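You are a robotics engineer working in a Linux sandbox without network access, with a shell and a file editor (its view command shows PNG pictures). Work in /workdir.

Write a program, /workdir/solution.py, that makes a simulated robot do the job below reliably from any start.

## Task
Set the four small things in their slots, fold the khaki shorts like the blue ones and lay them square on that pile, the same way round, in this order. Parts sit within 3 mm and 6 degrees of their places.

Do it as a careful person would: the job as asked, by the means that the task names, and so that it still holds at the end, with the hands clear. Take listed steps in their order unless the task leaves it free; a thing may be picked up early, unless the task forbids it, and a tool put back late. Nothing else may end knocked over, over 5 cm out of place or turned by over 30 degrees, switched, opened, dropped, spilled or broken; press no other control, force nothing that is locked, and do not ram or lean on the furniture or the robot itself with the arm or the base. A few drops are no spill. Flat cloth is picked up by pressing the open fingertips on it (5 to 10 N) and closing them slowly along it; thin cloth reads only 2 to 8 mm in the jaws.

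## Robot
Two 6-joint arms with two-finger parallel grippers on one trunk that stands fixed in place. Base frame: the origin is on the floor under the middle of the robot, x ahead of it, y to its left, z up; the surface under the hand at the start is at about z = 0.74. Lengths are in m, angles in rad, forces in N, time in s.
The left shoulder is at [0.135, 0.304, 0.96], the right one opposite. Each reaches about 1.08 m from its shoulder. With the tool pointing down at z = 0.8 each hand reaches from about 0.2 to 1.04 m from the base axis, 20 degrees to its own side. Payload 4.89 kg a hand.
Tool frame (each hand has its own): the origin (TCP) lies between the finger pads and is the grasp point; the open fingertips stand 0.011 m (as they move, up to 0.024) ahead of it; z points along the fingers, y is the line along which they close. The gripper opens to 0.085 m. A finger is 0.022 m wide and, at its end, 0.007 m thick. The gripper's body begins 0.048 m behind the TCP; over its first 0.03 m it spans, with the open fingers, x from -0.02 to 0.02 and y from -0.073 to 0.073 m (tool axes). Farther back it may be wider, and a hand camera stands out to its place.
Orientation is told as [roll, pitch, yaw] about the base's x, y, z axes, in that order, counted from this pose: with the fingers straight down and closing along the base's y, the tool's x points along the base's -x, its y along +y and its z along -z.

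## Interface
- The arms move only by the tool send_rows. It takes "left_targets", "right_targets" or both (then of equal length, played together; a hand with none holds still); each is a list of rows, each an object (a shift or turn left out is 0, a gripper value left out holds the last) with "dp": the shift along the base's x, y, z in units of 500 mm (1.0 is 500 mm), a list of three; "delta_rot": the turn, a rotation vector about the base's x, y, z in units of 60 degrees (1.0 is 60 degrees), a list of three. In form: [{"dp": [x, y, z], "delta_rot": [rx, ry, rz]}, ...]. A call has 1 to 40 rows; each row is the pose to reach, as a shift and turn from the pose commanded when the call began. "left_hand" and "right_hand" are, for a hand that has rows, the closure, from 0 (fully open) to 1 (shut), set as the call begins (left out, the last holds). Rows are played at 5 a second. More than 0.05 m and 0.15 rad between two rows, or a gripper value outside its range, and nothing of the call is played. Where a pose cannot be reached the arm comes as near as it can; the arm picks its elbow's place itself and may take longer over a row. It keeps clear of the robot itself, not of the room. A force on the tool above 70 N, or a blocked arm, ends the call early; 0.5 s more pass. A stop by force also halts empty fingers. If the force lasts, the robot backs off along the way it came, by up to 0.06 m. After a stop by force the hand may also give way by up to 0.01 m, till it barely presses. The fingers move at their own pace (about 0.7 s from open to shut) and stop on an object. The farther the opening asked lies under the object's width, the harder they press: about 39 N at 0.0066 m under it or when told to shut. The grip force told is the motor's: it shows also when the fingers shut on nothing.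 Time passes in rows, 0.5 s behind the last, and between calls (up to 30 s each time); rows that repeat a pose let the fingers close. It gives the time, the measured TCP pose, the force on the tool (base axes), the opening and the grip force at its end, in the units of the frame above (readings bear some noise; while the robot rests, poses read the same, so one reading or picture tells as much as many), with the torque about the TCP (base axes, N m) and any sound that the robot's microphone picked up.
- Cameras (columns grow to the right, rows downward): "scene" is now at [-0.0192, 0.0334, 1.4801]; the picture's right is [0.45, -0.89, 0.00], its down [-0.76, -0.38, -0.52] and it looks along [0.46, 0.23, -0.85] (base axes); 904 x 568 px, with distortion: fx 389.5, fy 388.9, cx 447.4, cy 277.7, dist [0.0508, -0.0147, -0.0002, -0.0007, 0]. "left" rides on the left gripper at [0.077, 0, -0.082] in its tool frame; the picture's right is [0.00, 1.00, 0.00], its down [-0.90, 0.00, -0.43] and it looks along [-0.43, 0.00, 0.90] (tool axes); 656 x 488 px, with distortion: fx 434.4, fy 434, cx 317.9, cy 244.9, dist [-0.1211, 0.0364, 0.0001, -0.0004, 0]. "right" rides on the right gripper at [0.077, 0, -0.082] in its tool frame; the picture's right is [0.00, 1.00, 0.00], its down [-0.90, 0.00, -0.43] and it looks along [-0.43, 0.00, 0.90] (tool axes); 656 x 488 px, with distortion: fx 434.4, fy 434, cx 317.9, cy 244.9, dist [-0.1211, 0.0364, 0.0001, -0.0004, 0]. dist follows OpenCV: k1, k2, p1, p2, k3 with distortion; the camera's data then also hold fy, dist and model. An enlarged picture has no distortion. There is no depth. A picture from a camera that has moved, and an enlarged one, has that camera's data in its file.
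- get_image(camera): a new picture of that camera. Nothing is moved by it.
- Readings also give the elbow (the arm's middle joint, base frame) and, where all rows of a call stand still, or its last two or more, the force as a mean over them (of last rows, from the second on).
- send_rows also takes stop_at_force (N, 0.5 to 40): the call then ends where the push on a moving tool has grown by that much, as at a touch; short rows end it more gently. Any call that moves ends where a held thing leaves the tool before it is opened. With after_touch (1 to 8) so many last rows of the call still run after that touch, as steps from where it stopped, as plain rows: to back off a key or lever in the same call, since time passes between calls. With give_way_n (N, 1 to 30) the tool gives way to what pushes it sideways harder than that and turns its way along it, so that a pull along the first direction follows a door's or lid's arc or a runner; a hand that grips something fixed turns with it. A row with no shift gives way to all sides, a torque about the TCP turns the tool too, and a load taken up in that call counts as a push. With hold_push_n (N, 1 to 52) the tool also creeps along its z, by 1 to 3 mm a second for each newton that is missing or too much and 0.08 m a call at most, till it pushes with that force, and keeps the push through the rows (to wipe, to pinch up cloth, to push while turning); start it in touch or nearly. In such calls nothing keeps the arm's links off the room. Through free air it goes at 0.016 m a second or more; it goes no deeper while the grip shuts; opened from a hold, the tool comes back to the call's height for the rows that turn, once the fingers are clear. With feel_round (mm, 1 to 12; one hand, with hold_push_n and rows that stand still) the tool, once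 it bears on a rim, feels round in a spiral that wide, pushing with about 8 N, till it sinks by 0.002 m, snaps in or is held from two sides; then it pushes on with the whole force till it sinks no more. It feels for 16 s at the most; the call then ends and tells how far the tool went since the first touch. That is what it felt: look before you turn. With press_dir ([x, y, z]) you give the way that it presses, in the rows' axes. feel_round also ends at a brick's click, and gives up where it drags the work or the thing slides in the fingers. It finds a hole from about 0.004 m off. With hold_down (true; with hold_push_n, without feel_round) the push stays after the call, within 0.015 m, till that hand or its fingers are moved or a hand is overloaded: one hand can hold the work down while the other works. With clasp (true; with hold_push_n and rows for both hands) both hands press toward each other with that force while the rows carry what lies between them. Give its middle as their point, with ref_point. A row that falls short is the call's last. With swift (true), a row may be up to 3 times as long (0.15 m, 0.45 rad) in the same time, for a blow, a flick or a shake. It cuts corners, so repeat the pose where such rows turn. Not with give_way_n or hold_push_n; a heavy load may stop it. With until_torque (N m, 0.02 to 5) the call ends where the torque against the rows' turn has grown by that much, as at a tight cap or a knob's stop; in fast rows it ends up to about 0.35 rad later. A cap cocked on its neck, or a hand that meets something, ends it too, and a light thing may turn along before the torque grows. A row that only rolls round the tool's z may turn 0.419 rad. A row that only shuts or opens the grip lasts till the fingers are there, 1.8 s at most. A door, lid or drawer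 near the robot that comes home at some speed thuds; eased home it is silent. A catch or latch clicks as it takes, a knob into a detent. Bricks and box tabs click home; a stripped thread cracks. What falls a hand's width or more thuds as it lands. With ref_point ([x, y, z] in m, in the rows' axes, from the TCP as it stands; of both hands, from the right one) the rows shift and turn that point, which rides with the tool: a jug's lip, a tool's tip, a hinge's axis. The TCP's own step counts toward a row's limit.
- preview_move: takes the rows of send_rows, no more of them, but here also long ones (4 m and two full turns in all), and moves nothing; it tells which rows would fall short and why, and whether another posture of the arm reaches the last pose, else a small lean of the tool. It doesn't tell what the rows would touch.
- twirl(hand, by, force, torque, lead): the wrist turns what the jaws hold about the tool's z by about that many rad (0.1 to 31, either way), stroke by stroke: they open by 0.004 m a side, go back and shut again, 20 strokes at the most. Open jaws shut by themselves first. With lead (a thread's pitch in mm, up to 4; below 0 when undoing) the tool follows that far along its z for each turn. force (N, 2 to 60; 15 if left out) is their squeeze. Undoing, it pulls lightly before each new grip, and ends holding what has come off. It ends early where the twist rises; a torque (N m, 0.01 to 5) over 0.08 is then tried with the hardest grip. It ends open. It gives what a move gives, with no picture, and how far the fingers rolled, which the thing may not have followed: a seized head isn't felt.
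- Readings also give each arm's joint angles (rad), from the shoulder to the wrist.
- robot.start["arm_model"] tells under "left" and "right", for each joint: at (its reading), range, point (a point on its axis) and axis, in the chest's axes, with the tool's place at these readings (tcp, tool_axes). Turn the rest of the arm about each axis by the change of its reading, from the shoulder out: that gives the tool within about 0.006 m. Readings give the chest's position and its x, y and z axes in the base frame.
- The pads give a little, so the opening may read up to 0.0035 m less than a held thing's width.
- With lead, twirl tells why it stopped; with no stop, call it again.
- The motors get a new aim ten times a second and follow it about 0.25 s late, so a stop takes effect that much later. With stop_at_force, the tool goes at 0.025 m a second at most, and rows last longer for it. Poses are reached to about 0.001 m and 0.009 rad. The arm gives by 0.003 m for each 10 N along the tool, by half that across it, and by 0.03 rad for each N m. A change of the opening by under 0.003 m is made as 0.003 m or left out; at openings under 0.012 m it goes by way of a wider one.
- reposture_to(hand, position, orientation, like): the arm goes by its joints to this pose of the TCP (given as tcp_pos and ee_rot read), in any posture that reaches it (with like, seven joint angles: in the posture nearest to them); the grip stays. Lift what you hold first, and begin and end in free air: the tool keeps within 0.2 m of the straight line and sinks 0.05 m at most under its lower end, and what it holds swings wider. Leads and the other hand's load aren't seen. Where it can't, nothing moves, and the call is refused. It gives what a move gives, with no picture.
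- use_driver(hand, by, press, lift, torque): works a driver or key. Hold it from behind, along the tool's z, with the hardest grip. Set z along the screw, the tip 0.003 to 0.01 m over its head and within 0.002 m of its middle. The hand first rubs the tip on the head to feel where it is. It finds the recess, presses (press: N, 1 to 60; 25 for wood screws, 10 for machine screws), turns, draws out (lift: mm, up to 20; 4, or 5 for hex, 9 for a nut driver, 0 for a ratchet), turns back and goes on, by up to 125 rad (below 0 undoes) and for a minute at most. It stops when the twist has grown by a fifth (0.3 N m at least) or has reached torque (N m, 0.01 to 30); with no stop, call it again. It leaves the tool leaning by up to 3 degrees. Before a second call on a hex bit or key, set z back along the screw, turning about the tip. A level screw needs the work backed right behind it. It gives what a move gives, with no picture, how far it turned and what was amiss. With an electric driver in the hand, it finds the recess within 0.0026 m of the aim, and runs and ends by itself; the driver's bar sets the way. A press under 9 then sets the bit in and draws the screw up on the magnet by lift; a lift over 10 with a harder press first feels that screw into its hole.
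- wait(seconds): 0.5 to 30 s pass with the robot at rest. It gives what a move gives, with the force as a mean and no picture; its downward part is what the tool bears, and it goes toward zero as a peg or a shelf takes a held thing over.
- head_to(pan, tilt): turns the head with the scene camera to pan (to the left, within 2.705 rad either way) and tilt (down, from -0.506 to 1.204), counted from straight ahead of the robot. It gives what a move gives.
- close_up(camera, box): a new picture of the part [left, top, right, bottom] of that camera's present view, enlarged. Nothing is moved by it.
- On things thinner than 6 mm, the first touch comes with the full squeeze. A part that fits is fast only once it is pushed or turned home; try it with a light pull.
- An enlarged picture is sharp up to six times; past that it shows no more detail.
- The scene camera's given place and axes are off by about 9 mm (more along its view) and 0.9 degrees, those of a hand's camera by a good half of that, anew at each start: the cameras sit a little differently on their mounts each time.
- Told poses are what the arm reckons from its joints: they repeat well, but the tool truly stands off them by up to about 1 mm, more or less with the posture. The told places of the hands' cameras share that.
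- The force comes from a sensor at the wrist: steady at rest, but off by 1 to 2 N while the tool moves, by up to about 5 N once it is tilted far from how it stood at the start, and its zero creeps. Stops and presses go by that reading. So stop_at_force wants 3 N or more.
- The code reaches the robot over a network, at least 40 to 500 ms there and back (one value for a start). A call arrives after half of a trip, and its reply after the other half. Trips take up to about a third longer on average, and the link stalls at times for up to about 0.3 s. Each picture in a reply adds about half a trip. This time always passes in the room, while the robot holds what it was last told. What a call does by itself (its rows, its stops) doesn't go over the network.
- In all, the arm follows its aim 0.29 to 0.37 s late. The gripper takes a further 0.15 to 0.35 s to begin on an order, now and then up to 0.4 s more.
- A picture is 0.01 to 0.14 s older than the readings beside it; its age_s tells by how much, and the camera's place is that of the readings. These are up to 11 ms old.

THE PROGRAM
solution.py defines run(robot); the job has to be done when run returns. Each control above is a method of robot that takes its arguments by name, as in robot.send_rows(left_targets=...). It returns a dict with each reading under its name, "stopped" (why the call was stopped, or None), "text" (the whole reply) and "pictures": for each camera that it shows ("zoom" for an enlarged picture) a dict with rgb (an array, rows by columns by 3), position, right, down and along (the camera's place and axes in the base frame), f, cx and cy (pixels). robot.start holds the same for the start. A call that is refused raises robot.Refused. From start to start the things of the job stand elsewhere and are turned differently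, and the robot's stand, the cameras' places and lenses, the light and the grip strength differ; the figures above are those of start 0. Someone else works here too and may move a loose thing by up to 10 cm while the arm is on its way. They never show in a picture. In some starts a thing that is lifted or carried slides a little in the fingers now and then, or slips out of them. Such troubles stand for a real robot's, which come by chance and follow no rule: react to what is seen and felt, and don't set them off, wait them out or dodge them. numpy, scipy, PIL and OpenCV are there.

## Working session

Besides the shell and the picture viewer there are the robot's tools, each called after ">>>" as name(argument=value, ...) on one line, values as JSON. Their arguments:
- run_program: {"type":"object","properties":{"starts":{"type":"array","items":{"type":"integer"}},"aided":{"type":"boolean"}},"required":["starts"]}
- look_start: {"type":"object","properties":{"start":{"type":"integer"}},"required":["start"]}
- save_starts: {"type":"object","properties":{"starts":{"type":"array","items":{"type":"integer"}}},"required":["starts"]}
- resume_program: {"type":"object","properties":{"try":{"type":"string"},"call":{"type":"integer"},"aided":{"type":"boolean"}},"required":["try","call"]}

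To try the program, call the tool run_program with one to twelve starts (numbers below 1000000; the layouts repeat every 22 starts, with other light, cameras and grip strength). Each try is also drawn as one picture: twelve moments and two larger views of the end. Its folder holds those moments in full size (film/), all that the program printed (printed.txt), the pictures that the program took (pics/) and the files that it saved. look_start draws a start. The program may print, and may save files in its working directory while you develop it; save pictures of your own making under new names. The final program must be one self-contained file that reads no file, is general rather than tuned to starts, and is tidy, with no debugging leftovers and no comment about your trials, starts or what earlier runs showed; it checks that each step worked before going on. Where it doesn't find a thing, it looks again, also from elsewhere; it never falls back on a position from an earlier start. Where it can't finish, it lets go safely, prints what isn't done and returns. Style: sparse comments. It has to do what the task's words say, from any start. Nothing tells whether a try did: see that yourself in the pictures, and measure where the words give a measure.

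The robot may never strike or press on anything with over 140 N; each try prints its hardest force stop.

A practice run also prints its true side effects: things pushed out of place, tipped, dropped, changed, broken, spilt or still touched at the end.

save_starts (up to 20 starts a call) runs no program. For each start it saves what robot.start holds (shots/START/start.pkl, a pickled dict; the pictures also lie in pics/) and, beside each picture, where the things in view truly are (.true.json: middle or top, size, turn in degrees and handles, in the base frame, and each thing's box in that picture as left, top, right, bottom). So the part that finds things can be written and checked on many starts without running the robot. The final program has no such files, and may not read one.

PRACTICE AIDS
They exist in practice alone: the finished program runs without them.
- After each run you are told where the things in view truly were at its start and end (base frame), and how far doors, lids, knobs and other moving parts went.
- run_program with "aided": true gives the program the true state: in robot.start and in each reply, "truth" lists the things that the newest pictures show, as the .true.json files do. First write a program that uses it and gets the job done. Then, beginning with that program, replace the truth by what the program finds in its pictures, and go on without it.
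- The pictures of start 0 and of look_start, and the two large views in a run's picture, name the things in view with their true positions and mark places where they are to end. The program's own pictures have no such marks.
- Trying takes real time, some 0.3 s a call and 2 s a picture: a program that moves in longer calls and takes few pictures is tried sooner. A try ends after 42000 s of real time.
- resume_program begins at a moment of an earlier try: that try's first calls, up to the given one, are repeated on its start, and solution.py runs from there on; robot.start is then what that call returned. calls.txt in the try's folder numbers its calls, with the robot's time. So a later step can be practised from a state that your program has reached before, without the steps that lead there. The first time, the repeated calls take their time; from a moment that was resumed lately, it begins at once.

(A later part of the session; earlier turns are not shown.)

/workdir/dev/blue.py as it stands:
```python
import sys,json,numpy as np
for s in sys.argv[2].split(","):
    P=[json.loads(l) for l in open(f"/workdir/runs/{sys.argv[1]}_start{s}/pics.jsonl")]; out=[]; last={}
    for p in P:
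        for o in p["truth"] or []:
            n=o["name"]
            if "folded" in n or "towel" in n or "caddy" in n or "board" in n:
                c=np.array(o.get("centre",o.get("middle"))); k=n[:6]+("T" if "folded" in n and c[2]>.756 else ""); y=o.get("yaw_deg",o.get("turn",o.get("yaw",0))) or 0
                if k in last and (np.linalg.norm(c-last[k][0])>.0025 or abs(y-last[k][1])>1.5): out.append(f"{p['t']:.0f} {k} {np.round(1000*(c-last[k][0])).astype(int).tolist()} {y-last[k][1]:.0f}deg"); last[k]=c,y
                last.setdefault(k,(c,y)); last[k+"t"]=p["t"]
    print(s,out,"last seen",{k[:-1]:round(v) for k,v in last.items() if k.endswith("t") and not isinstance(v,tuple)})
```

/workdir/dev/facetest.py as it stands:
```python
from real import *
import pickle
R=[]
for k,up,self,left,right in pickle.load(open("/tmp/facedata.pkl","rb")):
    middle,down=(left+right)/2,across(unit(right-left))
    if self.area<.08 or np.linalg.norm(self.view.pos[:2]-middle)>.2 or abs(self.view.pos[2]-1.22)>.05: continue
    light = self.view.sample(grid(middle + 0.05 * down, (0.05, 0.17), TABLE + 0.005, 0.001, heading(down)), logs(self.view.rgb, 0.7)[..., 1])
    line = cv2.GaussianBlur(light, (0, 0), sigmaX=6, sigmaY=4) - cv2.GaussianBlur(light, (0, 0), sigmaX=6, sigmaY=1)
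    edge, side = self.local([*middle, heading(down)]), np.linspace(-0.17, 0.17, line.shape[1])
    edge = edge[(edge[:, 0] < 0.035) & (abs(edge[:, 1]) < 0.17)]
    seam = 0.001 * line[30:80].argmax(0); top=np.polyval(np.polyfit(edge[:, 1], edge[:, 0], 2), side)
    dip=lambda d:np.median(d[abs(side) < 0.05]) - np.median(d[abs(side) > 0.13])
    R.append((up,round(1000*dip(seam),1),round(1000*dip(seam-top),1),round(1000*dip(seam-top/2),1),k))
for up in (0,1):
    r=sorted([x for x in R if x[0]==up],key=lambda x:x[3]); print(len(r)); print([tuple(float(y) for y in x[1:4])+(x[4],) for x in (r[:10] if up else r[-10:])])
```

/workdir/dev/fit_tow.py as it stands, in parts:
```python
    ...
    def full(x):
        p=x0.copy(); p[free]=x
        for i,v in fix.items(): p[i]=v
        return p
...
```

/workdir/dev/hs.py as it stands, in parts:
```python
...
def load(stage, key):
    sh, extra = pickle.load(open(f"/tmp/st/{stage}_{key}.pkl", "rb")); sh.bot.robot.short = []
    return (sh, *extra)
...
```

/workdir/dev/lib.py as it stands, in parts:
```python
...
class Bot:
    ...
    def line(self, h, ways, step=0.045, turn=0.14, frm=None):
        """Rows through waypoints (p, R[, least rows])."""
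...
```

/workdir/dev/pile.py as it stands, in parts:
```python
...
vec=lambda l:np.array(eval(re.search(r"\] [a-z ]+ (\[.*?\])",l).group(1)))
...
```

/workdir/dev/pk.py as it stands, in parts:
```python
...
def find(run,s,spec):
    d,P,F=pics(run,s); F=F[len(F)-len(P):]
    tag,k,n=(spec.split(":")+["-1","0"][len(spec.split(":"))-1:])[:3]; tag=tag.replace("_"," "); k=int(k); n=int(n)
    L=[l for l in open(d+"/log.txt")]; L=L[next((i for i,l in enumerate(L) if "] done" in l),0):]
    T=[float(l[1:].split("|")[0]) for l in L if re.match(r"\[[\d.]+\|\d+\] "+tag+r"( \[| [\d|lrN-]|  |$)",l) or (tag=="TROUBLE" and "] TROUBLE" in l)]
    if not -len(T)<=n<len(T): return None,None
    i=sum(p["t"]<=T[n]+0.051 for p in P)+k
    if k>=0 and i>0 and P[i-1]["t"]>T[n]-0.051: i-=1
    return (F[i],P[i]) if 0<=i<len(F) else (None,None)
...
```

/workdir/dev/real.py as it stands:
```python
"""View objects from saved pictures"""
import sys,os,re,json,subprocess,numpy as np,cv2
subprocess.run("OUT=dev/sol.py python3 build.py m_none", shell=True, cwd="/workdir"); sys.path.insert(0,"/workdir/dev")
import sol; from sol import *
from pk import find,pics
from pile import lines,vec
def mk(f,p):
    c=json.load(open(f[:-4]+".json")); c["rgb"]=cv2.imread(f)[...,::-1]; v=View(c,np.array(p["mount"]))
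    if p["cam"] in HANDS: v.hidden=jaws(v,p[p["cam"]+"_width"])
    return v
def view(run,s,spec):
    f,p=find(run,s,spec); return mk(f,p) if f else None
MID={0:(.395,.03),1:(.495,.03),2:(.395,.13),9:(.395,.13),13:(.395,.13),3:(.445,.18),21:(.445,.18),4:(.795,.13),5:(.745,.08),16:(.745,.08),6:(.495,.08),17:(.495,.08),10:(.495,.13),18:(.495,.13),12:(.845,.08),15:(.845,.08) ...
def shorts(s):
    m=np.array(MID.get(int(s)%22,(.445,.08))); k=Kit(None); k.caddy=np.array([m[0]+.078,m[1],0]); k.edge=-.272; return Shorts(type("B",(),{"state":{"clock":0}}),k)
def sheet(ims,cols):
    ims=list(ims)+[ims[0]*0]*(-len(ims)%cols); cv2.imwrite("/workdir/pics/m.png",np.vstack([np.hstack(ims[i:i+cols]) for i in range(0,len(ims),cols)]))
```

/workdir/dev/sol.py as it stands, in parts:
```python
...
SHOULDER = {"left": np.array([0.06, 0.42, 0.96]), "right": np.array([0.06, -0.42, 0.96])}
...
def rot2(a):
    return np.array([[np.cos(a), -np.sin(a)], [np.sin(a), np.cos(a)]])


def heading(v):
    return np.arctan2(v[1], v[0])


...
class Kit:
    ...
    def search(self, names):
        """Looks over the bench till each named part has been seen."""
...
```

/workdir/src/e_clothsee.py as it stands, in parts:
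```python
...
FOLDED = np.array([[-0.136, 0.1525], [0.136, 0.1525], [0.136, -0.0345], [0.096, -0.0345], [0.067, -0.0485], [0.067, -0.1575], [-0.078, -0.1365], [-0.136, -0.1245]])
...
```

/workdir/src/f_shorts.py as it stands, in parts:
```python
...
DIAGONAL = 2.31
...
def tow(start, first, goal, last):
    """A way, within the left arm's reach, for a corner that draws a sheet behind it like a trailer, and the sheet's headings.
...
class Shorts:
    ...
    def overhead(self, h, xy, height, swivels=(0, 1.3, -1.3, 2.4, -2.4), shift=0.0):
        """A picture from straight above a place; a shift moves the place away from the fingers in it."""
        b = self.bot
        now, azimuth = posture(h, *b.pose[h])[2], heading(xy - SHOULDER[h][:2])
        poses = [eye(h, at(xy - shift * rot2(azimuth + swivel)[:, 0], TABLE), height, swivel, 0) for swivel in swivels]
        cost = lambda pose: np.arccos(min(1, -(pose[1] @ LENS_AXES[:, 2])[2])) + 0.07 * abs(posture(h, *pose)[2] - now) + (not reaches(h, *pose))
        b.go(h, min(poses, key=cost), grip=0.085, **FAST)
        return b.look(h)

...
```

View /workdir/pics/m.png

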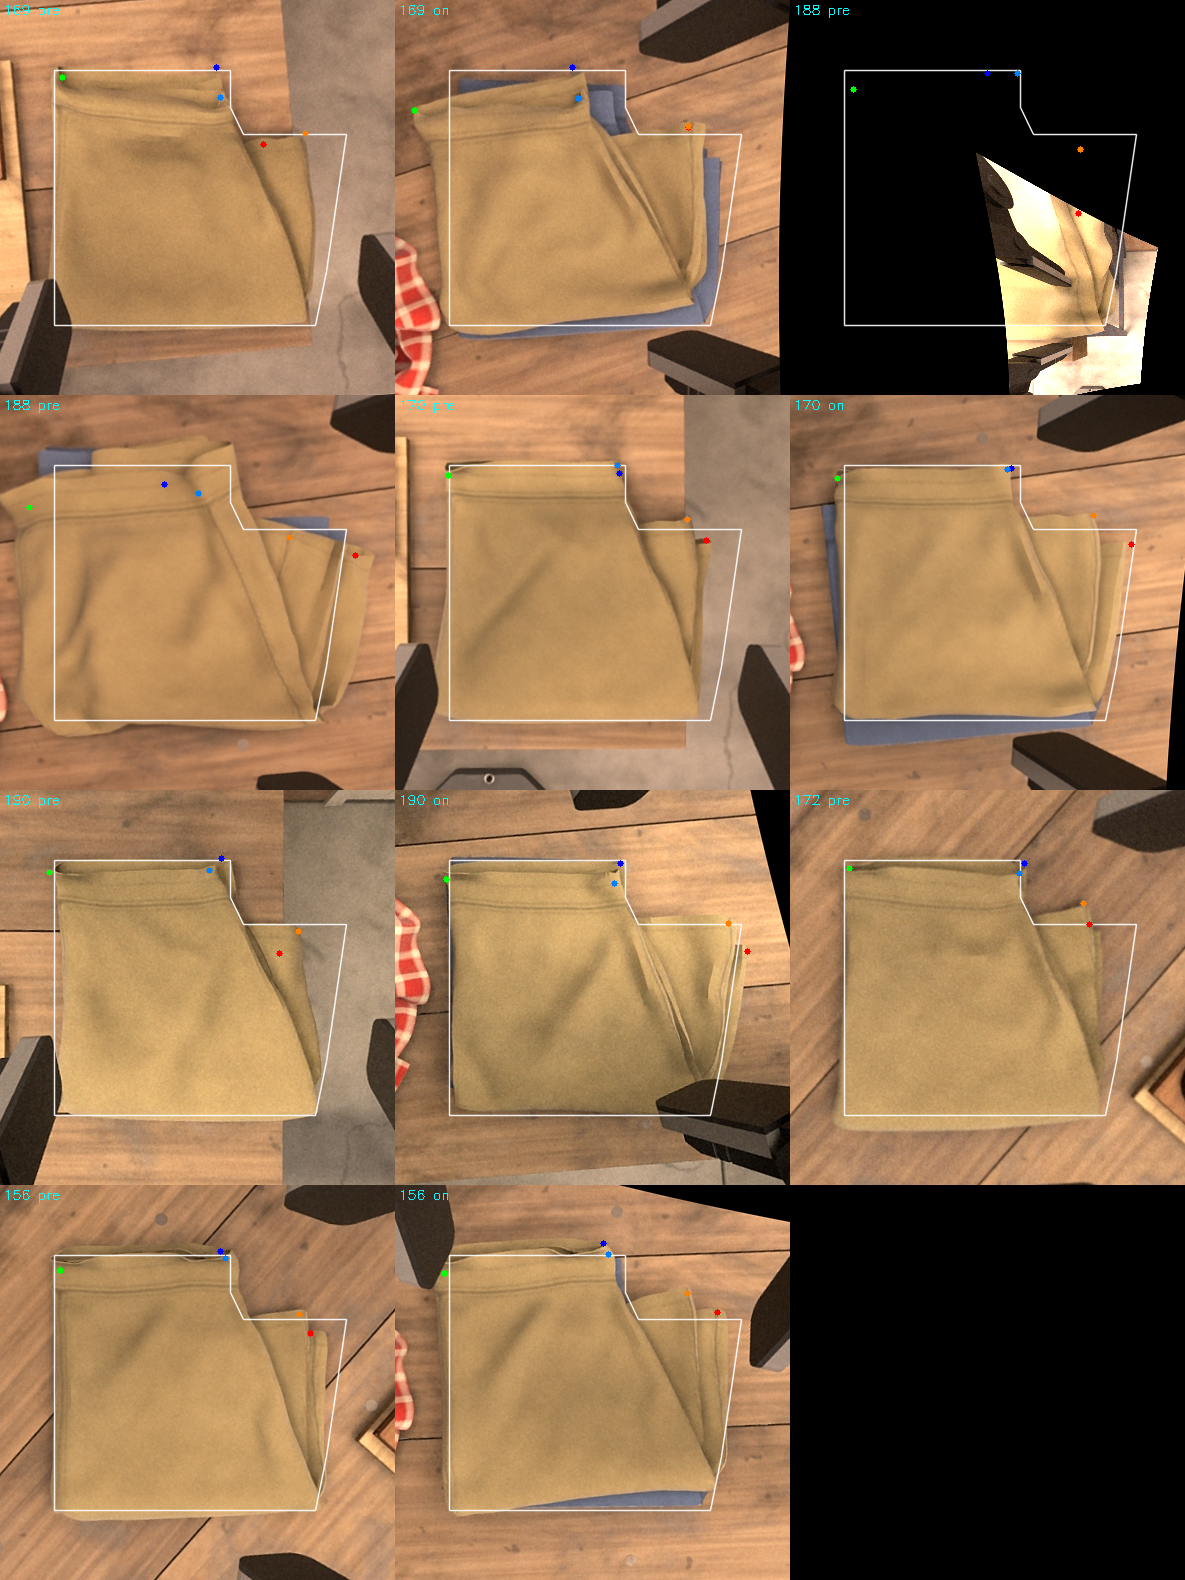

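```bash
cd /workdir; sed -i 's/at(xy - shift \* rot2/at(xy + shift * rot2/' src/f_shorts.py
cd dev; cat > tows2.py <<'E'
from real import *
import glob
T=[]
for d in sorted(glob.glob("/workdir/runs/02[78]_start*/log.txt")):
    run,s=d.split("/")[3].split("_start"); L=open(d).read().splitlines(); t=lambda l:float(l[1:].split("|")[0])
    for i,l in enumerate(L):
        if "] drawn" not in l: continue
        back=lambda tag:next((k for k in L[i::-1] if re.search(r"\] "+tag,k)),None)
        pile=vec(back(r"pile \[")); pk=back(r"pack \["); pre=vec(pk); ld=back("landed"); ferry=ld is not None and t(ld)>t(pk)
        src=ld if ferry else back("pinch left"); P=np.array(eval(re.search(r"\| L (\[.*?\])",src).group(1)))
        yaw=float(re.search(r"landed (\S+)",ld).group(1)) if ferry else pre[2]
        post=next((k for k in L[i:] if "] pack [" in k),None)
        if not post: continue
        pv=vec(post); goal=vec(l); last=pile[2]+DIAGONAL
        places,heads=tow(P[:2],yaw+DIAGONAL,goal,last+.05); courses=np.array([heading(d) for d in np.diff(places,axis=0)])
        E=np.array(eval(re.search(r"\| L (\[.*?\])",l).group(1))); w=re.search(r"\| L \[.*?\] (\[.*?\]) ([\d.]+)",l)
        K=(pv[:2]+rot2(pv[2])@FOLDED[0]-pile[:2])@rot2(pile[2])-FOLDED[0]
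        T.append((run,s,ferry,P,yaw,pile,pv,places,heads))
        print(run,s,"F" if ferry else " ","start",P[:2].round(2),"pile",pile.round(2),"len %.2f turn %.2f endhitch %.2f maxhitch %.2f plan %.3f | yaw %+.3f K"%(np.linalg.norm(np.diff(places,axis=0),axis=1).sum(),last-yaw-DIAGONAL,courses[-1]-heads[-1],(courses-heads[1:]).max(),heads[-1]-last,pv[2]-pile[2]),(1000*K).round(),"far %.3f"%np.linalg.norm(goal-SHOULDER["left"][:2]),w.group(2))
import pickle; pickle.dump(T,open("/tmp/tows2.pkl","wb"))
E
python3 tows2.py
```

```text
027 154   start [0.72 0.38] pile [0.44 0.89 6.32] len 4.13 turn 7.17 endhitch -6.28 maxhitch 0.52 plan 0.048 | yaw -6.287 K [ 4. -1.] far 0.644 0.0066
027 155   start [0.82 0.38] pile [0.6  0.89 0.08] len 0.80 turn 0.91 endhitch 0.01 maxhitch 0.34 plan 0.039 | yaw +0.018 K [ 1. -3.] far 0.719 0.0052
027 155   start [0.83 0.38] pile [0.6  0.89 6.36] len 4.31 turn 7.22 endhitch -6.29 maxhitch 0.38 plan 0.047 | yaw -6.367 K [4. 2.] far 0.720 0.0056
027 156   start [0.75 0.38] pile [ 0.46  1.   -0.05] len 0.89 turn 0.81 endhitch 0.00 maxhitch 0.20 plan 0.044 | yaw -0.006 K [ 5. -1.] far 0.769 0.0048
027 157   start [0.79 0.43] pile [0.59 1.05 6.29] len 4.34 turn 7.10 endhitch -6.29 maxhitch 0.43 plan 0.047 | yaw -6.303 K [ 5. -5.] far 0.863 0.0064
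027 164   start [0.84 0.43] pile [0.53 0.99 0.02] len 0.84 turn 0.86 endhitch 0.00 maxhitch 0.23 plan 0.043 | yaw -0.103 K [4. 6.] far 0.776 0.006
027 165   start [0.77 0.37] pile [0.49 0.96 6.26] len 4.10 turn 7.05 endhitch -6.28 maxhitch 0.48 plan 0.048 | yaw -6.210 K [-3. -8.] far 0.741 0.0064
027 169 F start [0.85 0.54] pile [0.94 0.94 5.96] len 4.67 turn 6.81 endhitch -6.30 maxhitch 0.25 plan 0.047 | yaw -6.140 K [-20. -11.] far 1.053 0.0063
027 174   start [0.79 0.37] pile [0.45 0.94 6.36] len 4.10 turn 7.21 endhitch -6.28 maxhitch 0.54 plan 0.048 | yaw -6.249 K [-1. -2.] far 0.692 0.0059
027 180 F start [0.78 0.58] pile [0.93 0.99 6.06] len 4.74 turn 6.91 endhitch -6.30 maxhitch 0.12 plan 0.046 | yaw -6.174 K [ -8. -12.] far 1.063 0.0027
027 182   start [0.81 0.42] pile [ 0.57  0.94 -0.11] len 0.76 turn 0.69 endhitch 0.02 maxhitch 0.21 plan 0.042 | yaw +0.060 K [1. 3.] far 0.773 0.0078
027 190 F start [0.59 0.69] pile [ 0.52  1.11 -0.08] len 0.69 turn 0.77 endhitch 0.05 maxhitch 0.44 plan 0.032 | yaw -0.026 K [17. -2.] far 0.902 0.0024
027 190 F start [0.59 0.69] pile [ 0.52  1.12 -0.08] len 0.70 turn 0.77 endhitch 0.05 maxhitch 0.44 plan 0.032 | yaw -0.013 K [-5.  6.] far 0.902 0.0068
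027 197   start [0.79 0.42] pile [0.52 1.03 0.11] len 0.91 turn 0.92 endhitch -0.00 maxhitch 0.29 plan 0.042 | yaw -0.016 K [-1. -3.] far 0.794 0.0065
028 156   start [0.73 0.48] pile [ 0.46  1.   -0.04] len 0.77 turn 0.81 endhitch 0.01 maxhitch 0.23 plan 0.042 | yaw +0.096 K [  0. -10.] far 0.761 0.0064
028 161   start [0.77 0.44] pile [0.54 0.94 0.04] len 0.77 turn 0.85 endhitch 0.02 maxhitch 0.31 plan 0.038 | yaw +0.055 K [  4. -14.] far 0.730 0.0044
028 163   start [0.73 0.49] pile [0.41 0.98 6.26] len 4.24 turn 7.09 endhitch -6.28 maxhitch -5.68 plan 0.049 | yaw -6.245 K [  6. -17.] far 0.727 0.0043
028 169 F start [0.84 0.53] pile [ 0.94  0.94 -0.32] len 0.68 turn 0.53 endhitch 0.11 maxhitch 0.50 plan 0.024 | yaw +0.139 K [-19.   5.] far 1.047 0.0069
028 170 F start [0.86 0.54] pile [ 0.82  0.93 -0.13] len 0.64 turn 0.72 endhitch 0.09 maxhitch 0.46 plan 0.027 | yaw +0.027 K [1. 0.] far 0.928 0.0065
028 173   start [0.77 0.43] pile [ 0.52  0.93 -0.19] len 0.73 turn 0.61 endhitch 0.01 maxhitch 0.23 plan 0.045 | yaw +0.027 K [  3. -14.] far 0.746 0.0059
028 182   start [0.83 0.44] pile [0.56 0.94 6.18] len 4.17 turn 7.03 endhitch -6.28 maxhitch 0.52 plan 0.048 | yaw -6.261 K [  4. -16.] far 0.768 0.0059
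028 188 F start [0.85 0.54] pile [ 0.97  0.93 -0.12] len 0.73 turn 0.73 endhitch 0.36 maxhitch 0.61 plan -0.007 | yaw -0.013 K [-4.  3.] far 1.039 0.0044
028 190 F start [0.59 0.69] pile [0.52 1.12 6.2 ] len 3.77 turn 7.05 endhitch -6.26 maxhitch 0.06 plan 0.044 | yaw -6.242 K [-10. -11.] far 0.897 0.0061
028 197   start [0.81 0.44] pile [0.52 1.03 0.11] len 0.89 turn 0.95 endhitch -0.00 maxhitch 0.29 plan 0.042 | yaw +0.023 K [  6. -14.] far 0.788 0.006
```

```bash
cd /workdir/dev; python3 - <<'E'
import re
s=open('tows2.py').read()
s=s.replace('pk=back(','pile[2]=heading(rot2(pile[2])[:,0]); pk=back(')
s=s.replace('        T.append((run,s,ferry,P,yaw,pile,pv,places,heads))','''        tr=[json.loads(q) for q in open(d.replace("log.txt","pics.jsonl"))]
        def kh(t0):
            p=min((q for q in tr if any("khaki" in o["name"] for o in q["truth"] or [])),key=lambda q:abs(q["t"]-t0)); return next(o for o in p["truth"] if "khaki" in o["name"])
        band=lambda o:heading(np.array(o["neck"][:2])-np.mean(o["own_corners"][2:],0)[:2])-np.pi/2
        fold=lambda o,K:heading(np.array(o["neck"][:2])-K)
        o0,o1=kh(t(src) if ferry else t(pk)),kh(t(post)); K0=P[:2]+.02*rot2(yaw+DIAGONAL)[:,0]; K1=goal+.03*rot2(last)[:,0]
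        T.append((run,s,ferry,P,yaw,pile,pv,places,heads,band(o0)-yaw,fold(o0,K0)-yaw,band(o1)-pile[2],fold(o1,K1)-pile[2]))''')
s=s.replace('print(run,s,"F" if ferry else " ","start",P[:2].round(2),"pile",pile.round(2),','print(run,s,"F" if ferry else " ","pre b/f %+.2f %+.2f post %+.2f %+.2f"%T[-1][-4:],')
s=s.replace(',(1000*K).round(),"far %.3f"%np.linalg.norm(goal-SHOULDER["left"][:2])','')
open('tows2.py','w').write(s)
E
python3 tows2.py
```

```text
027 154   pre b/f +0.11 +0.01 post +0.09 +0.03 len 0.79 turn 0.88 endhitch 0.01 maxhitch 0.26 plan 0.041 | yaw -0.004 K 0.0066
027 155   pre b/f +0.10 +0.01 post +0.06 +0.03 len 0.80 turn 0.91 endhitch 0.01 maxhitch 0.34 plan 0.039 | yaw +0.018 K 0.0052
027 155   pre b/f +0.13 -0.05 post +0.04 -0.12 len 0.80 turn 0.94 endhitch 0.01 maxhitch 0.33 plan 0.039 | yaw -0.084 K 0.0056
027 156   pre b/f +0.18 +0.05 post +0.11 +0.05 len 0.89 turn 0.81 endhitch 0.00 maxhitch 0.20 plan 0.044 | yaw -0.006 K 0.0048
027 157   pre b/f +0.08 +0.02 post +0.03 +0.01 len 0.90 turn 0.82 endhitch 0.00 maxhitch 0.29 plan 0.042 | yaw -0.020 K 0.0064
027 164   pre b/f +0.17 -0.03 post +0.01 -0.09 len 0.84 turn 0.86 endhitch 0.00 maxhitch 0.23 plan 0.043 | yaw -0.103 K 0.006
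027 165   pre b/f +0.07 +0.04 post +0.11 +0.10 len 0.86 turn 0.77 endhitch 0.01 maxhitch 0.22 plan 0.043 | yaw +0.073 K 0.0064
027 169 F pre b/f +0.13 +0.07 post +0.23 +0.10 len 0.68 turn 0.53 endhitch 0.11 maxhitch 0.50 plan 0.024 | yaw +0.143 K 0.0063
027 174   pre b/f +0.07 +0.01 post +0.09 +0.06 len 0.87 turn 0.93 endhitch 0.00 maxhitch 0.24 plan 0.043 | yaw +0.034 K 0.0059
027 180 F pre b/f +0.16 +0.22 post +0.28 +0.24 len 0.76 turn 0.63 endhitch 0.17 maxhitch 0.57 plan 0.015 | yaw +0.109 K 0.0027
027 182   pre b/f +0.03 +0.06 post +0.08 +0.15 len 0.76 turn 0.69 endhitch 0.02 maxhitch 0.21 plan 0.042 | yaw +0.060 K 0.0078
027 190 F pre b/f +0.01 +0.03 post +0.14 +0.05 len 0.69 turn 0.77 endhitch 0.05 maxhitch 0.44 plan 0.032 | yaw -0.026 K 0.0024
027 190 F pre b/f +0.08 +0.10 post +0.08 +0.06 len 0.70 turn 0.77 endhitch 0.05 maxhitch 0.44 plan 0.032 | yaw -0.013 K 0.0068
027 197   pre b/f +0.07 +0.03 post +0.04 +0.00 len 0.91 turn 0.92 endhitch -0.00 maxhitch 0.29 plan 0.042 | yaw -0.016 K 0.0065
028 156   pre b/f +0.10 -0.02 post +0.15 +0.07 len 0.77 turn 0.81 endhitch 0.01 maxhitch 0.23 plan 0.042 | yaw +0.096 K 0.0064
028 161   pre b/f +0.06 -0.04 post +0.06 -0.01 len 0.77 turn 0.85 endhitch 0.02 maxhitch 0.31 plan 0.038 | yaw +0.055 K 0.0044
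028 163   pre b/f +0.16 -0.10 post +0.13 -0.05 len 0.77 turn 0.81 endhitch 0.00 maxhitch 0.26 plan 0.044 | yaw +0.038 K 0.0043
028 169 F pre b/f +0.07 +0.20 post +0.17 +0.21 len 0.68 turn 0.53 endhitch 0.11 maxhitch 0.50 plan 0.024 | yaw +0.139 K 0.0069
028 170 F pre b/f +0.03 +0.09 post +0.06 +0.08 len 0.64 turn 0.72 endhitch 0.09 maxhitch 0.46 plan 0.027 | yaw +0.027 K 0.0065
028 173   pre b/f +0.13 -0.03 post +0.09 -0.01 len 0.73 turn 0.61 endhitch 0.01 maxhitch 0.23 plan 0.045 | yaw +0.027 K 0.0059
028 182   pre b/f +0.05 -0.10 post +0.05 -0.08 len 0.75 turn 0.75 endhitch 0.01 maxhitch 0.20 plan 0.043 | yaw +0.022 K 0.0059
028 188 F pre b/f +0.17 +0.28 post +0.11 +0.17 len 0.73 turn 0.73 endhitch 0.36 maxhitch 0.61 plan -0.007 | yaw -0.013 K 0.0044
028 190 F pre b/f +0.03 +0.13 post +0.03 +0.06 len 0.69 turn 0.77 endhitch 0.05 maxhitch 0.44 plan 0.031 | yaw +0.041 K 0.0061
028 197   pre b/f +0.04 -0.05 post +0.06 -0.03 len 0.89 turn 0.95 endhitch -0.00 maxhitch 0.29 plan 0.042 | yaw +0.023 K 0.006
```

```bash
cd /workdir/dev; cat > towfit.py <<'E'
import pickle,numpy as np
T=pickle.load(open("/tmp/tows2.pkl","rb")); D=2.31; wrap=lambda a:(a+np.pi)%(2*np.pi)-np.pi
def pred(t,tau,off):
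    run,s,ferry,P,yaw,pile,pv,places,heads,*m=t; h=yaw+D+(off if ferry else 0)
    for d in np.diff(places,axis=0):
        for _ in range(4): h+=np.linalg.norm(d)/4*np.sin(np.arctan2(d[1],d[0])-h)/tau
    return h-D-pile[2]
y=np.array([(wrap(t[6][2]-t[5][2])+(t[-2]-.07+t[-1])/2)/2 for t in T])
for tau in (.04,.07,.1,.13,.17,.22,.3):
    p=np.array([pred(t,tau,.1) for t in T]); r=y-p; F=np.array([t[2] for t in T])
    print(tau,"offset %.3f sd %.3f"%(r.mean(),r.std()),"near %.3f %.3f"%(r[~F].mean(),r[~F].std()),"ferry",[(t[1],round(float(x),2)) for t,x in zip(T,r) if t[2]])
import cv2
im=np.full((700,1400,3),255,np.uint8); 
for i,t in enumerate([t for t in T if t[2] and t[0]=="028"]+[t for t in T if t[1]=="180"]+[t for t in T if t[1]=="182"][:1]):
    o=np.array([(i%3)*460+230,(i//3)*350+175]); c=np.array([.85,.78]) if t[1] not in("190","182") else np.array([.6,.8])
    P=lambda xy:np.int32(o-(np.array(xy)-c)[...,::-1]*400); pile=t[5]; R=np.array([[np.cos(pile[2]),-np.sin(pile[2])],[np.sin(pile[2]),np.cos(pile[2])]])
    from pile import FOLDED
    cv2.polylines(im,[P(FOLDED@R.T+pile[:2])],True,(255,0,0),1); cv2.polylines(im,[P(t[7])],False,(0,0,255),2)
    for p,h in list(zip(t[7],t[8]))[::4]: cv2.line(im,tuple(P(p).tolist()),tuple(P(p-.2*np.array([np.cos(h),np.sin(h)])).tolist()),(0,160,0),1)
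    cv2.putText(im,t[1],tuple((o-[200,150]).tolist()),0,.6,(0,0,0),1)
cv2.imwrite("/workdir/pics/m.png",im)
E
python3 towfit.py; python3 blue.py 028 156,197,182,173,161,163;  python3 blue.py 027 154,155,156,157,180,182,164,165,190,169,174,197
```

```text
0.04 offset -0.066 sd 0.058 near -0.054 0.046 ferry [('169', -0.03), ('180', -0.02), ('190', -0.09), ('190', -0.1), ('169', -0.01), ('170', -0.11), ('188', -0.25), ('190', -0.09)]
0.07 offset -0.074 sd 0.052 near -0.068 0.048 ferry [('169', -0.03), ('180', -0.02), ('190', -0.11), ('190', -0.12), ('169', -0.02), ('170', -0.12), ('188', -0.19), ('190', -0.1)]
0.1 offset -0.066 sd 0.051 near -0.069 0.048 ferry [('169', -0.0), ('180', 0.02), ('190', -0.1), ('190', -0.11), ('169', 0.01), ('170', -0.1), ('188', -0.12), ('190', -0.09)]
0.13 offset -0.044 sd 0.056 near -0.058 0.048 ferry [('169', 0.05), ('180', 0.08), ('190', -0.07), ('190', -0.08), ('169', 0.06), ('170', -0.06), ('188', -0.04), ('190', -0.06)]
0.17 offset -0.002 sd 0.069 near -0.032 0.046 ferry [('169', 0.12), ('180', 0.16), ('190', -0.01), ('190', -0.02), ('169', 0.13), ('170', 0.01), ('188', 0.07), ('190', -0.0)]
0.22 offset 0.056 sd 0.086 near 0.012 0.044 ferry [('169', 0.21), ('180', 0.27), ('190', 0.06), ('190', 0.05), ('169', 0.22), ('170', 0.09), ('188', 0.19), ('190', 0.07)]
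0.3 offset 0.146 sd 0.101 near 0.089 0.045 ferry [('169', 0.31), ('180', 0.4), ('190', 0.17), ('190', 0.16), ('169', 0.32), ('170', 0.19), ('188', 0.33), ('190', 0.18)]
156 [] last seen {'slotte': 397, 'small ': 397, 'foldedT': 378, 'folded': 373, 'towel': 373}
197 ['304 foldedT [-7, 3, 0] 1deg'] last seen {'slotte': 330, 'small ': 330, 'foldedT': 310, 'folded': 310}
182 ['371 foldedT [-4, 3, 0] 1deg'] last seen {'slotte': 397, 'small ': 397, 'foldedT': 377, 'folded': 377, 'towel': 371}
173 ['354 foldedT [-11, 11, 0] 2deg', '354 folded [-5, 4, 0] 0deg'] last seen {'slotte': 386, 'small ': 386, 'foldedT': 361, 'folded': 361}
161 ['342 foldedT [-5, 3, 0] 1deg'] last seen {'slotte': 373, 'small ': 373, 'foldedT': 348, 'folded': 348, 'towel': 342}
163 ['320 foldedT [-5, 3, 0] 1deg'] last seen {'slotte': 346, 'small ': 346, 'foldedT': 325, 'folded': 325, 'towel': 320}
154 [] last seen {'slotte': 378, 'small ': 378, 'foldedT': 351, 'folded': 351, 'towel': 346}
155 [] last seen {'slotte': 571, 'small ': 571, 'foldedT': 552, 'folded': 552, 'towel': 547}
156 [] last seen {'slotte': 582, 'small ': 576, 'foldedT': 362, 'folded': 362, 'towel': 346}
157 [] last seen {'slotte': 471, 'small ': 471, 'folded': 449, 'foldedT': 449, 'towel': 443}
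180 [] last seen {'slotte': 633, 'small ': 633, 'foldedT': 531, 'folded': 524, 'towel': 531}
182 [] last seen {'slotte': 453, 'small ': 453, 'foldedT': 432, 'folded': 426, 'towel': 426}
164 [] last seen {'slotte': 355, 'small ': 355, 'foldedT': 334, 'folded': 334, 'towel': 329}
165 ['301 foldedT [-3, 1, 0] 0deg'] last seen {'slotte': 553, 'small ': 553, 'foldedT': 553, 'folded': 553, 'towel': 306}
190 ['536 foldedT [-8, 6, 0] 2deg'] last seen {'slotte': 560, 'small ': 560, 'foldedT': 542, 'folded': 542, 'towel': 536}
169 [] last seen {'slotte': 542, 'small ': 542, 'foldedT': 420, 'folded': 420, 'towel': 420}
174 ['337 foldedT [-8, 4, 0] 1deg'] last seen {'slotte': 364, 'small ': 364, 'foldedT': 342, 'folded': 342, 'towel': 337}
197 [] last seen {'slotte': 562, 'small ': 562, 'foldedT': 376, 'folded': 371}
```

View /workdir/pics/m.png

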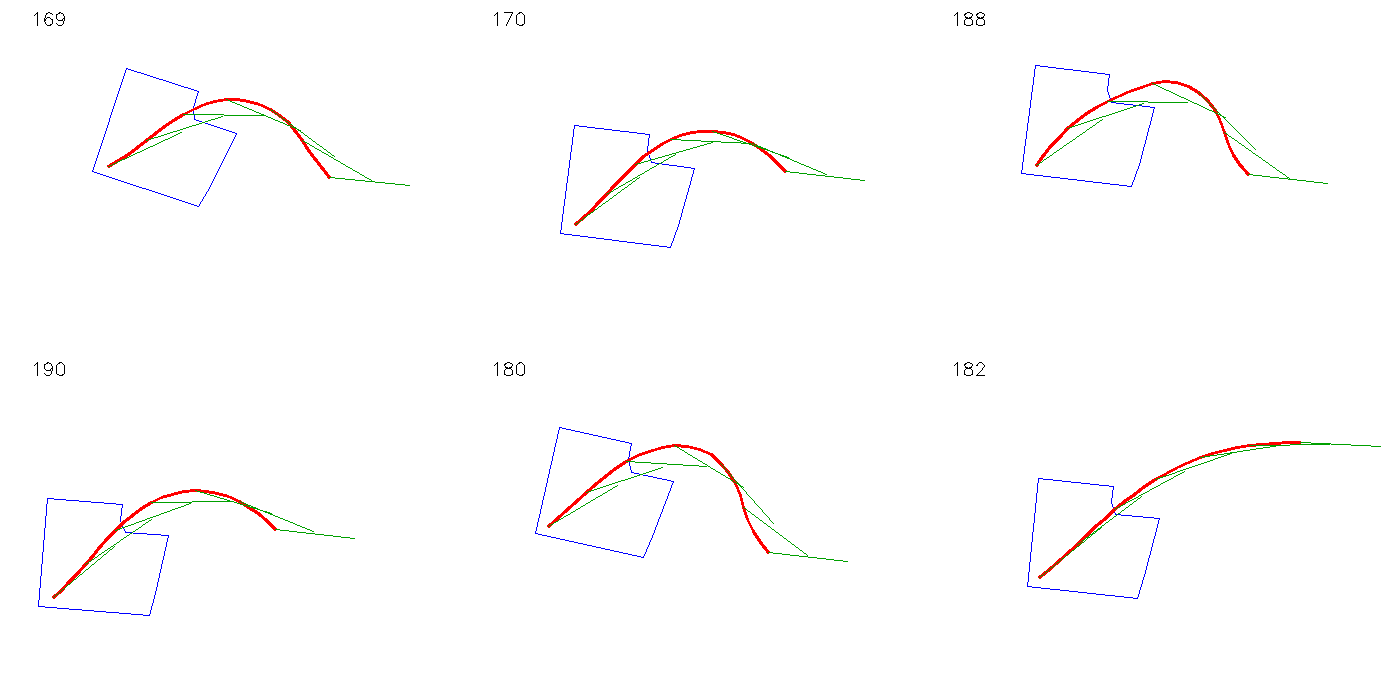

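```bash
cd /workdir/dev; python3 pk.py 028 5 320 'waistband,doubled,over_site:0,legs:0,touch_right:-1:1,pack_up:0,landed:0,drawn:0,drawn:1,hanging:0' 188,169
```

```text
(no output)
```

View /workdir/pics/m.png

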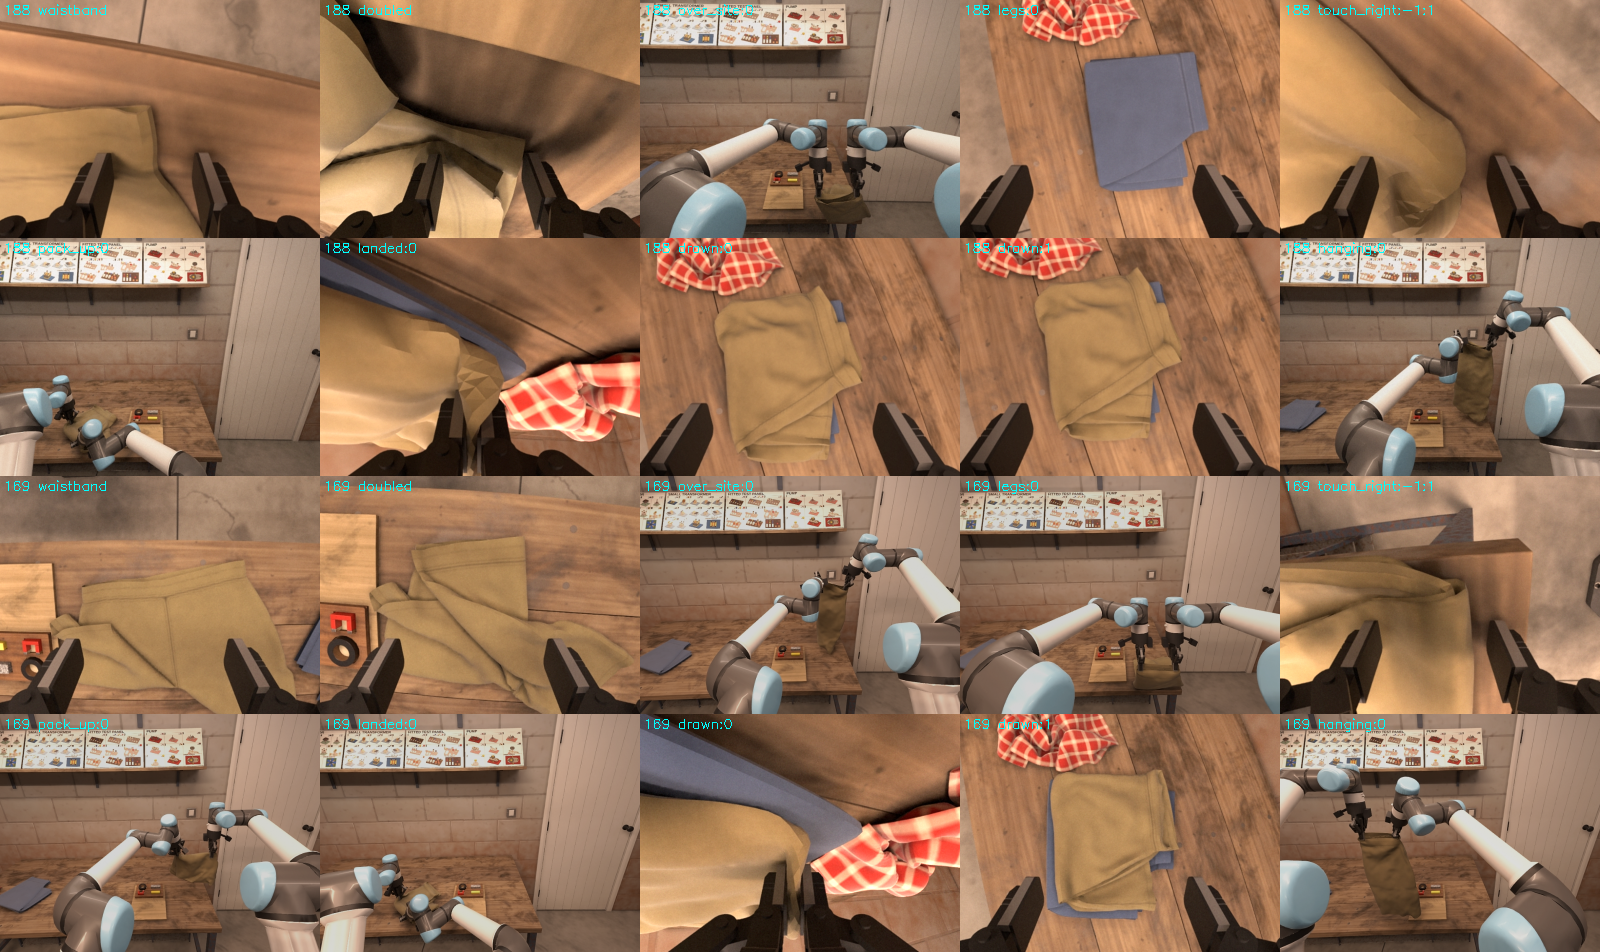

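```bash
cd /workdir/dev; for s in 169 188 190 156; do echo $(ls ../runs/028_start$s/pics/*.png | wc -l) $(wc -l < ../runs/028_start$s/pics.jsonl); done; python3 - <<'E'
s=open('pk.py').read()
s=s.replace("F=F[len(F)-len(P):]","k0=3 if len(F)-len(P)>=3 else 0; F=F[k0:k0+len(P)]")
open('pk.py','w').write(s)
E
python3 pk.py 028 4 400 'waistband,doubled,hanging:0,over_site:0,legs:0,pack,touch_left:0:2,pack_up:0' 188; sed -n '/halved/,/TROUBLE/p' ../runs/028_start188/log.txt | sed 's/|[0-9]*\]/]/' | cut -c1-190
```

```text
71 68
74 70
82 79
102 99
[224.2] halved | L [0.768, 0.265, 0.778] [0.7, 0.9, 0.7] 0.003 R [0.449, -0.08, 1.05] [1.1, 1.6, -1.1] 0.0596 
[230.5] doubled [0.701, 0.4282] [0.7371, 0.2384] [0.71, 0.4211] [0.7438, 0.2356] | L [0.812, 0.358, 1.01] [-1.1, -0.5, -0.1] 0.0851 R [0.449, -0.08, 1.05] [0.5, 1.6, -0.8] 0.0596 
[237.5] touch right | L [0.702, 0.532, 0.996] [-0.4, -0.5, 0.2] 0.0851 R [0.75, 0.261, 0.768] [-0.2, 1.3, -0.1] 0.0488 stopped in row 1 (right hand): the force on the tool changed by as much
[241.0] pinch right | L [0.702, 0.532, 0.996] [-0.8, -0.6, 0.1] 0.0851 R [0.751, 0.262, 0.773] [2.3, 2.5, 9.2] 0.0059 
[246.7] touch left | L [0.721, 0.414, 0.768] [0.5, 0.6, 2.2] 0.0485 R [0.75, 0.262, 0.776] [0.4, 1.7, -0.5] 0.0044 stopped in row 1 (left hand): the force on the tool changed by as much as w
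[251.2] pinch left | L [0.721, 0.414, 0.769] [0.8, 0.3, 7.7] 0.0033 R [0.75, 0.261, 0.776] [0.7, 1.9, -0.7] 0.0041 
[258.2] hanging 0.1588 | L [0.7, 0.358, 1.286] [-0.2, -1.4, -0.5] 0.003 R [0.7, 0.198, 1.283] [0.6, 3.5, -2.7] 0.0041 stopped in row 7 (right hand): the force on the tool changed by as much 
[263.1] over site [-0.166, -0.147] 0.0 | L [0.912, -0.126, 1.288] [5.0, -4.9, 0.6] 0.003 R [0.886, -0.276, 1.259] [1.6, 6.4, 0.4] 0.0041 
[267.8] legs 0.2338 | L [0.569, -0.087, 1.0] [-0.8, -5.6, 0.0] 0.003 R [0.57, -0.244, 1.001] [0.1, 5.5, -0.2] 0.0041 
[284.1] pile [0.9705, 0.9322, -0.1238] 0.0038 0.0688 True | L [0.835, 0.895, 1.125] [0.6, 2.0, -0.3] 0.0847 R [0.42, -0.6, 1.13] [0.3, 0.1, 0.1] 0.0851 
[287.4] pack [0.8246, -0.242, 0.0023] 0.0057 [0.0108, -0.0834] 0.0149 -0.0256 0.0003 True | L [0.765, -0.172, 1.102] [1.9, 0.2, 0.0] 0.0847 R [0.42, -0.601, 1.13] [0.0, 0.2, 0.6] 0.0851 
[298.0] touch right | L [0.735, -0.009, 1.0] [0.0, 0.0, 0.0] 0.0847 R [0.7, -0.326, 0.766] [0.3, 0.4, 0.9] 0.0603 stopped in row 1 (right hand): the force on the tool changed by as much as w
[302.1] pinch right | L [0.735, -0.009, 1.0] [-0.1, 0.6, 0.4] 0.0847 R [0.7, -0.327, 0.771] [2.6, 0.6, 8.2] 0.0092 
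[307.3] touch left | L [0.721, -0.126, 0.764] [0.4, -0.3, 2.6] 0.0599 R [0.699, -0.327, 0.777] [1.0, 0.6, -0.1] 0.0089 stopped in row 1 (left hand): the force on the tool changed by as much 
[310.8] pinch left | L [0.722, -0.127, 0.77] [1.8, -4.7, 8.1] 0.0044 R [0.699, -0.325, 0.777] [1.3, 4.4, 0.1] 0.0089 
[318.2] touch left | L [0.72, -0.125, 0.758] [0.8, -0.6, 1.8] 0.0851 R [0.699, -0.327, 0.777] [0.5, 0.5, 0.2] 0.0089 stopped in row 1 (left hand): the force on the tool changed by as much as
[321.8] pinch left | L [0.722, -0.127, 0.77] [1.8, -4.5, 8.7] 0.0063 R [0.699, -0.325, 0.777] [0.6, 4.8, 0.5] 0.0089 
[328.0] pack up 0.2011 | L [0.858, -0.144, 1.093] [1.8, -3.2, -0.2] 0.0048 R [0.839, -0.346, 1.095] [0.6, 2.7, -1.7] 0.0085 stopped in row 6 (left hand): the force on the tool changed by as 
[337.5] landed -0.85 | L [0.851, 0.535, 0.796] [-0.6, -0.9, 0.4] 0.0044 R [0.699, 0.399, 0.796] [1.7, 1.6, -1.4] 0.0063 
[358.2] drawn [0.8756, 1.0633] -0.0067 | L [0.863, 1.056, 0.813] [3.9, -1.1, 2.5] 0.0044 R [0.419, -0.601, 1.13] [0.4, -0.1, 0.6] 0.0851 
[364.5] pack [0.9647, 0.934, -0.1367] 0.0096 [0.0136, 0.0467] 0.0327 -0.0268 0.0458 True | L [0.887, 0.889, 1.092] [0.8, 3.0, 0.2] 0.0847 R [0.419, -0.601, 1.13] [-0.1, 0.1, 0.1] 0.0851 
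[364.5] TROUBLE the fold came out untidy | L [0.887, 0.889, 1.092] [0.8, 3.0, 0.2] 0.0847 R [0.419, -0.601, 1.13] [-0.1, 0.1, 0.1] 0.0851 
```

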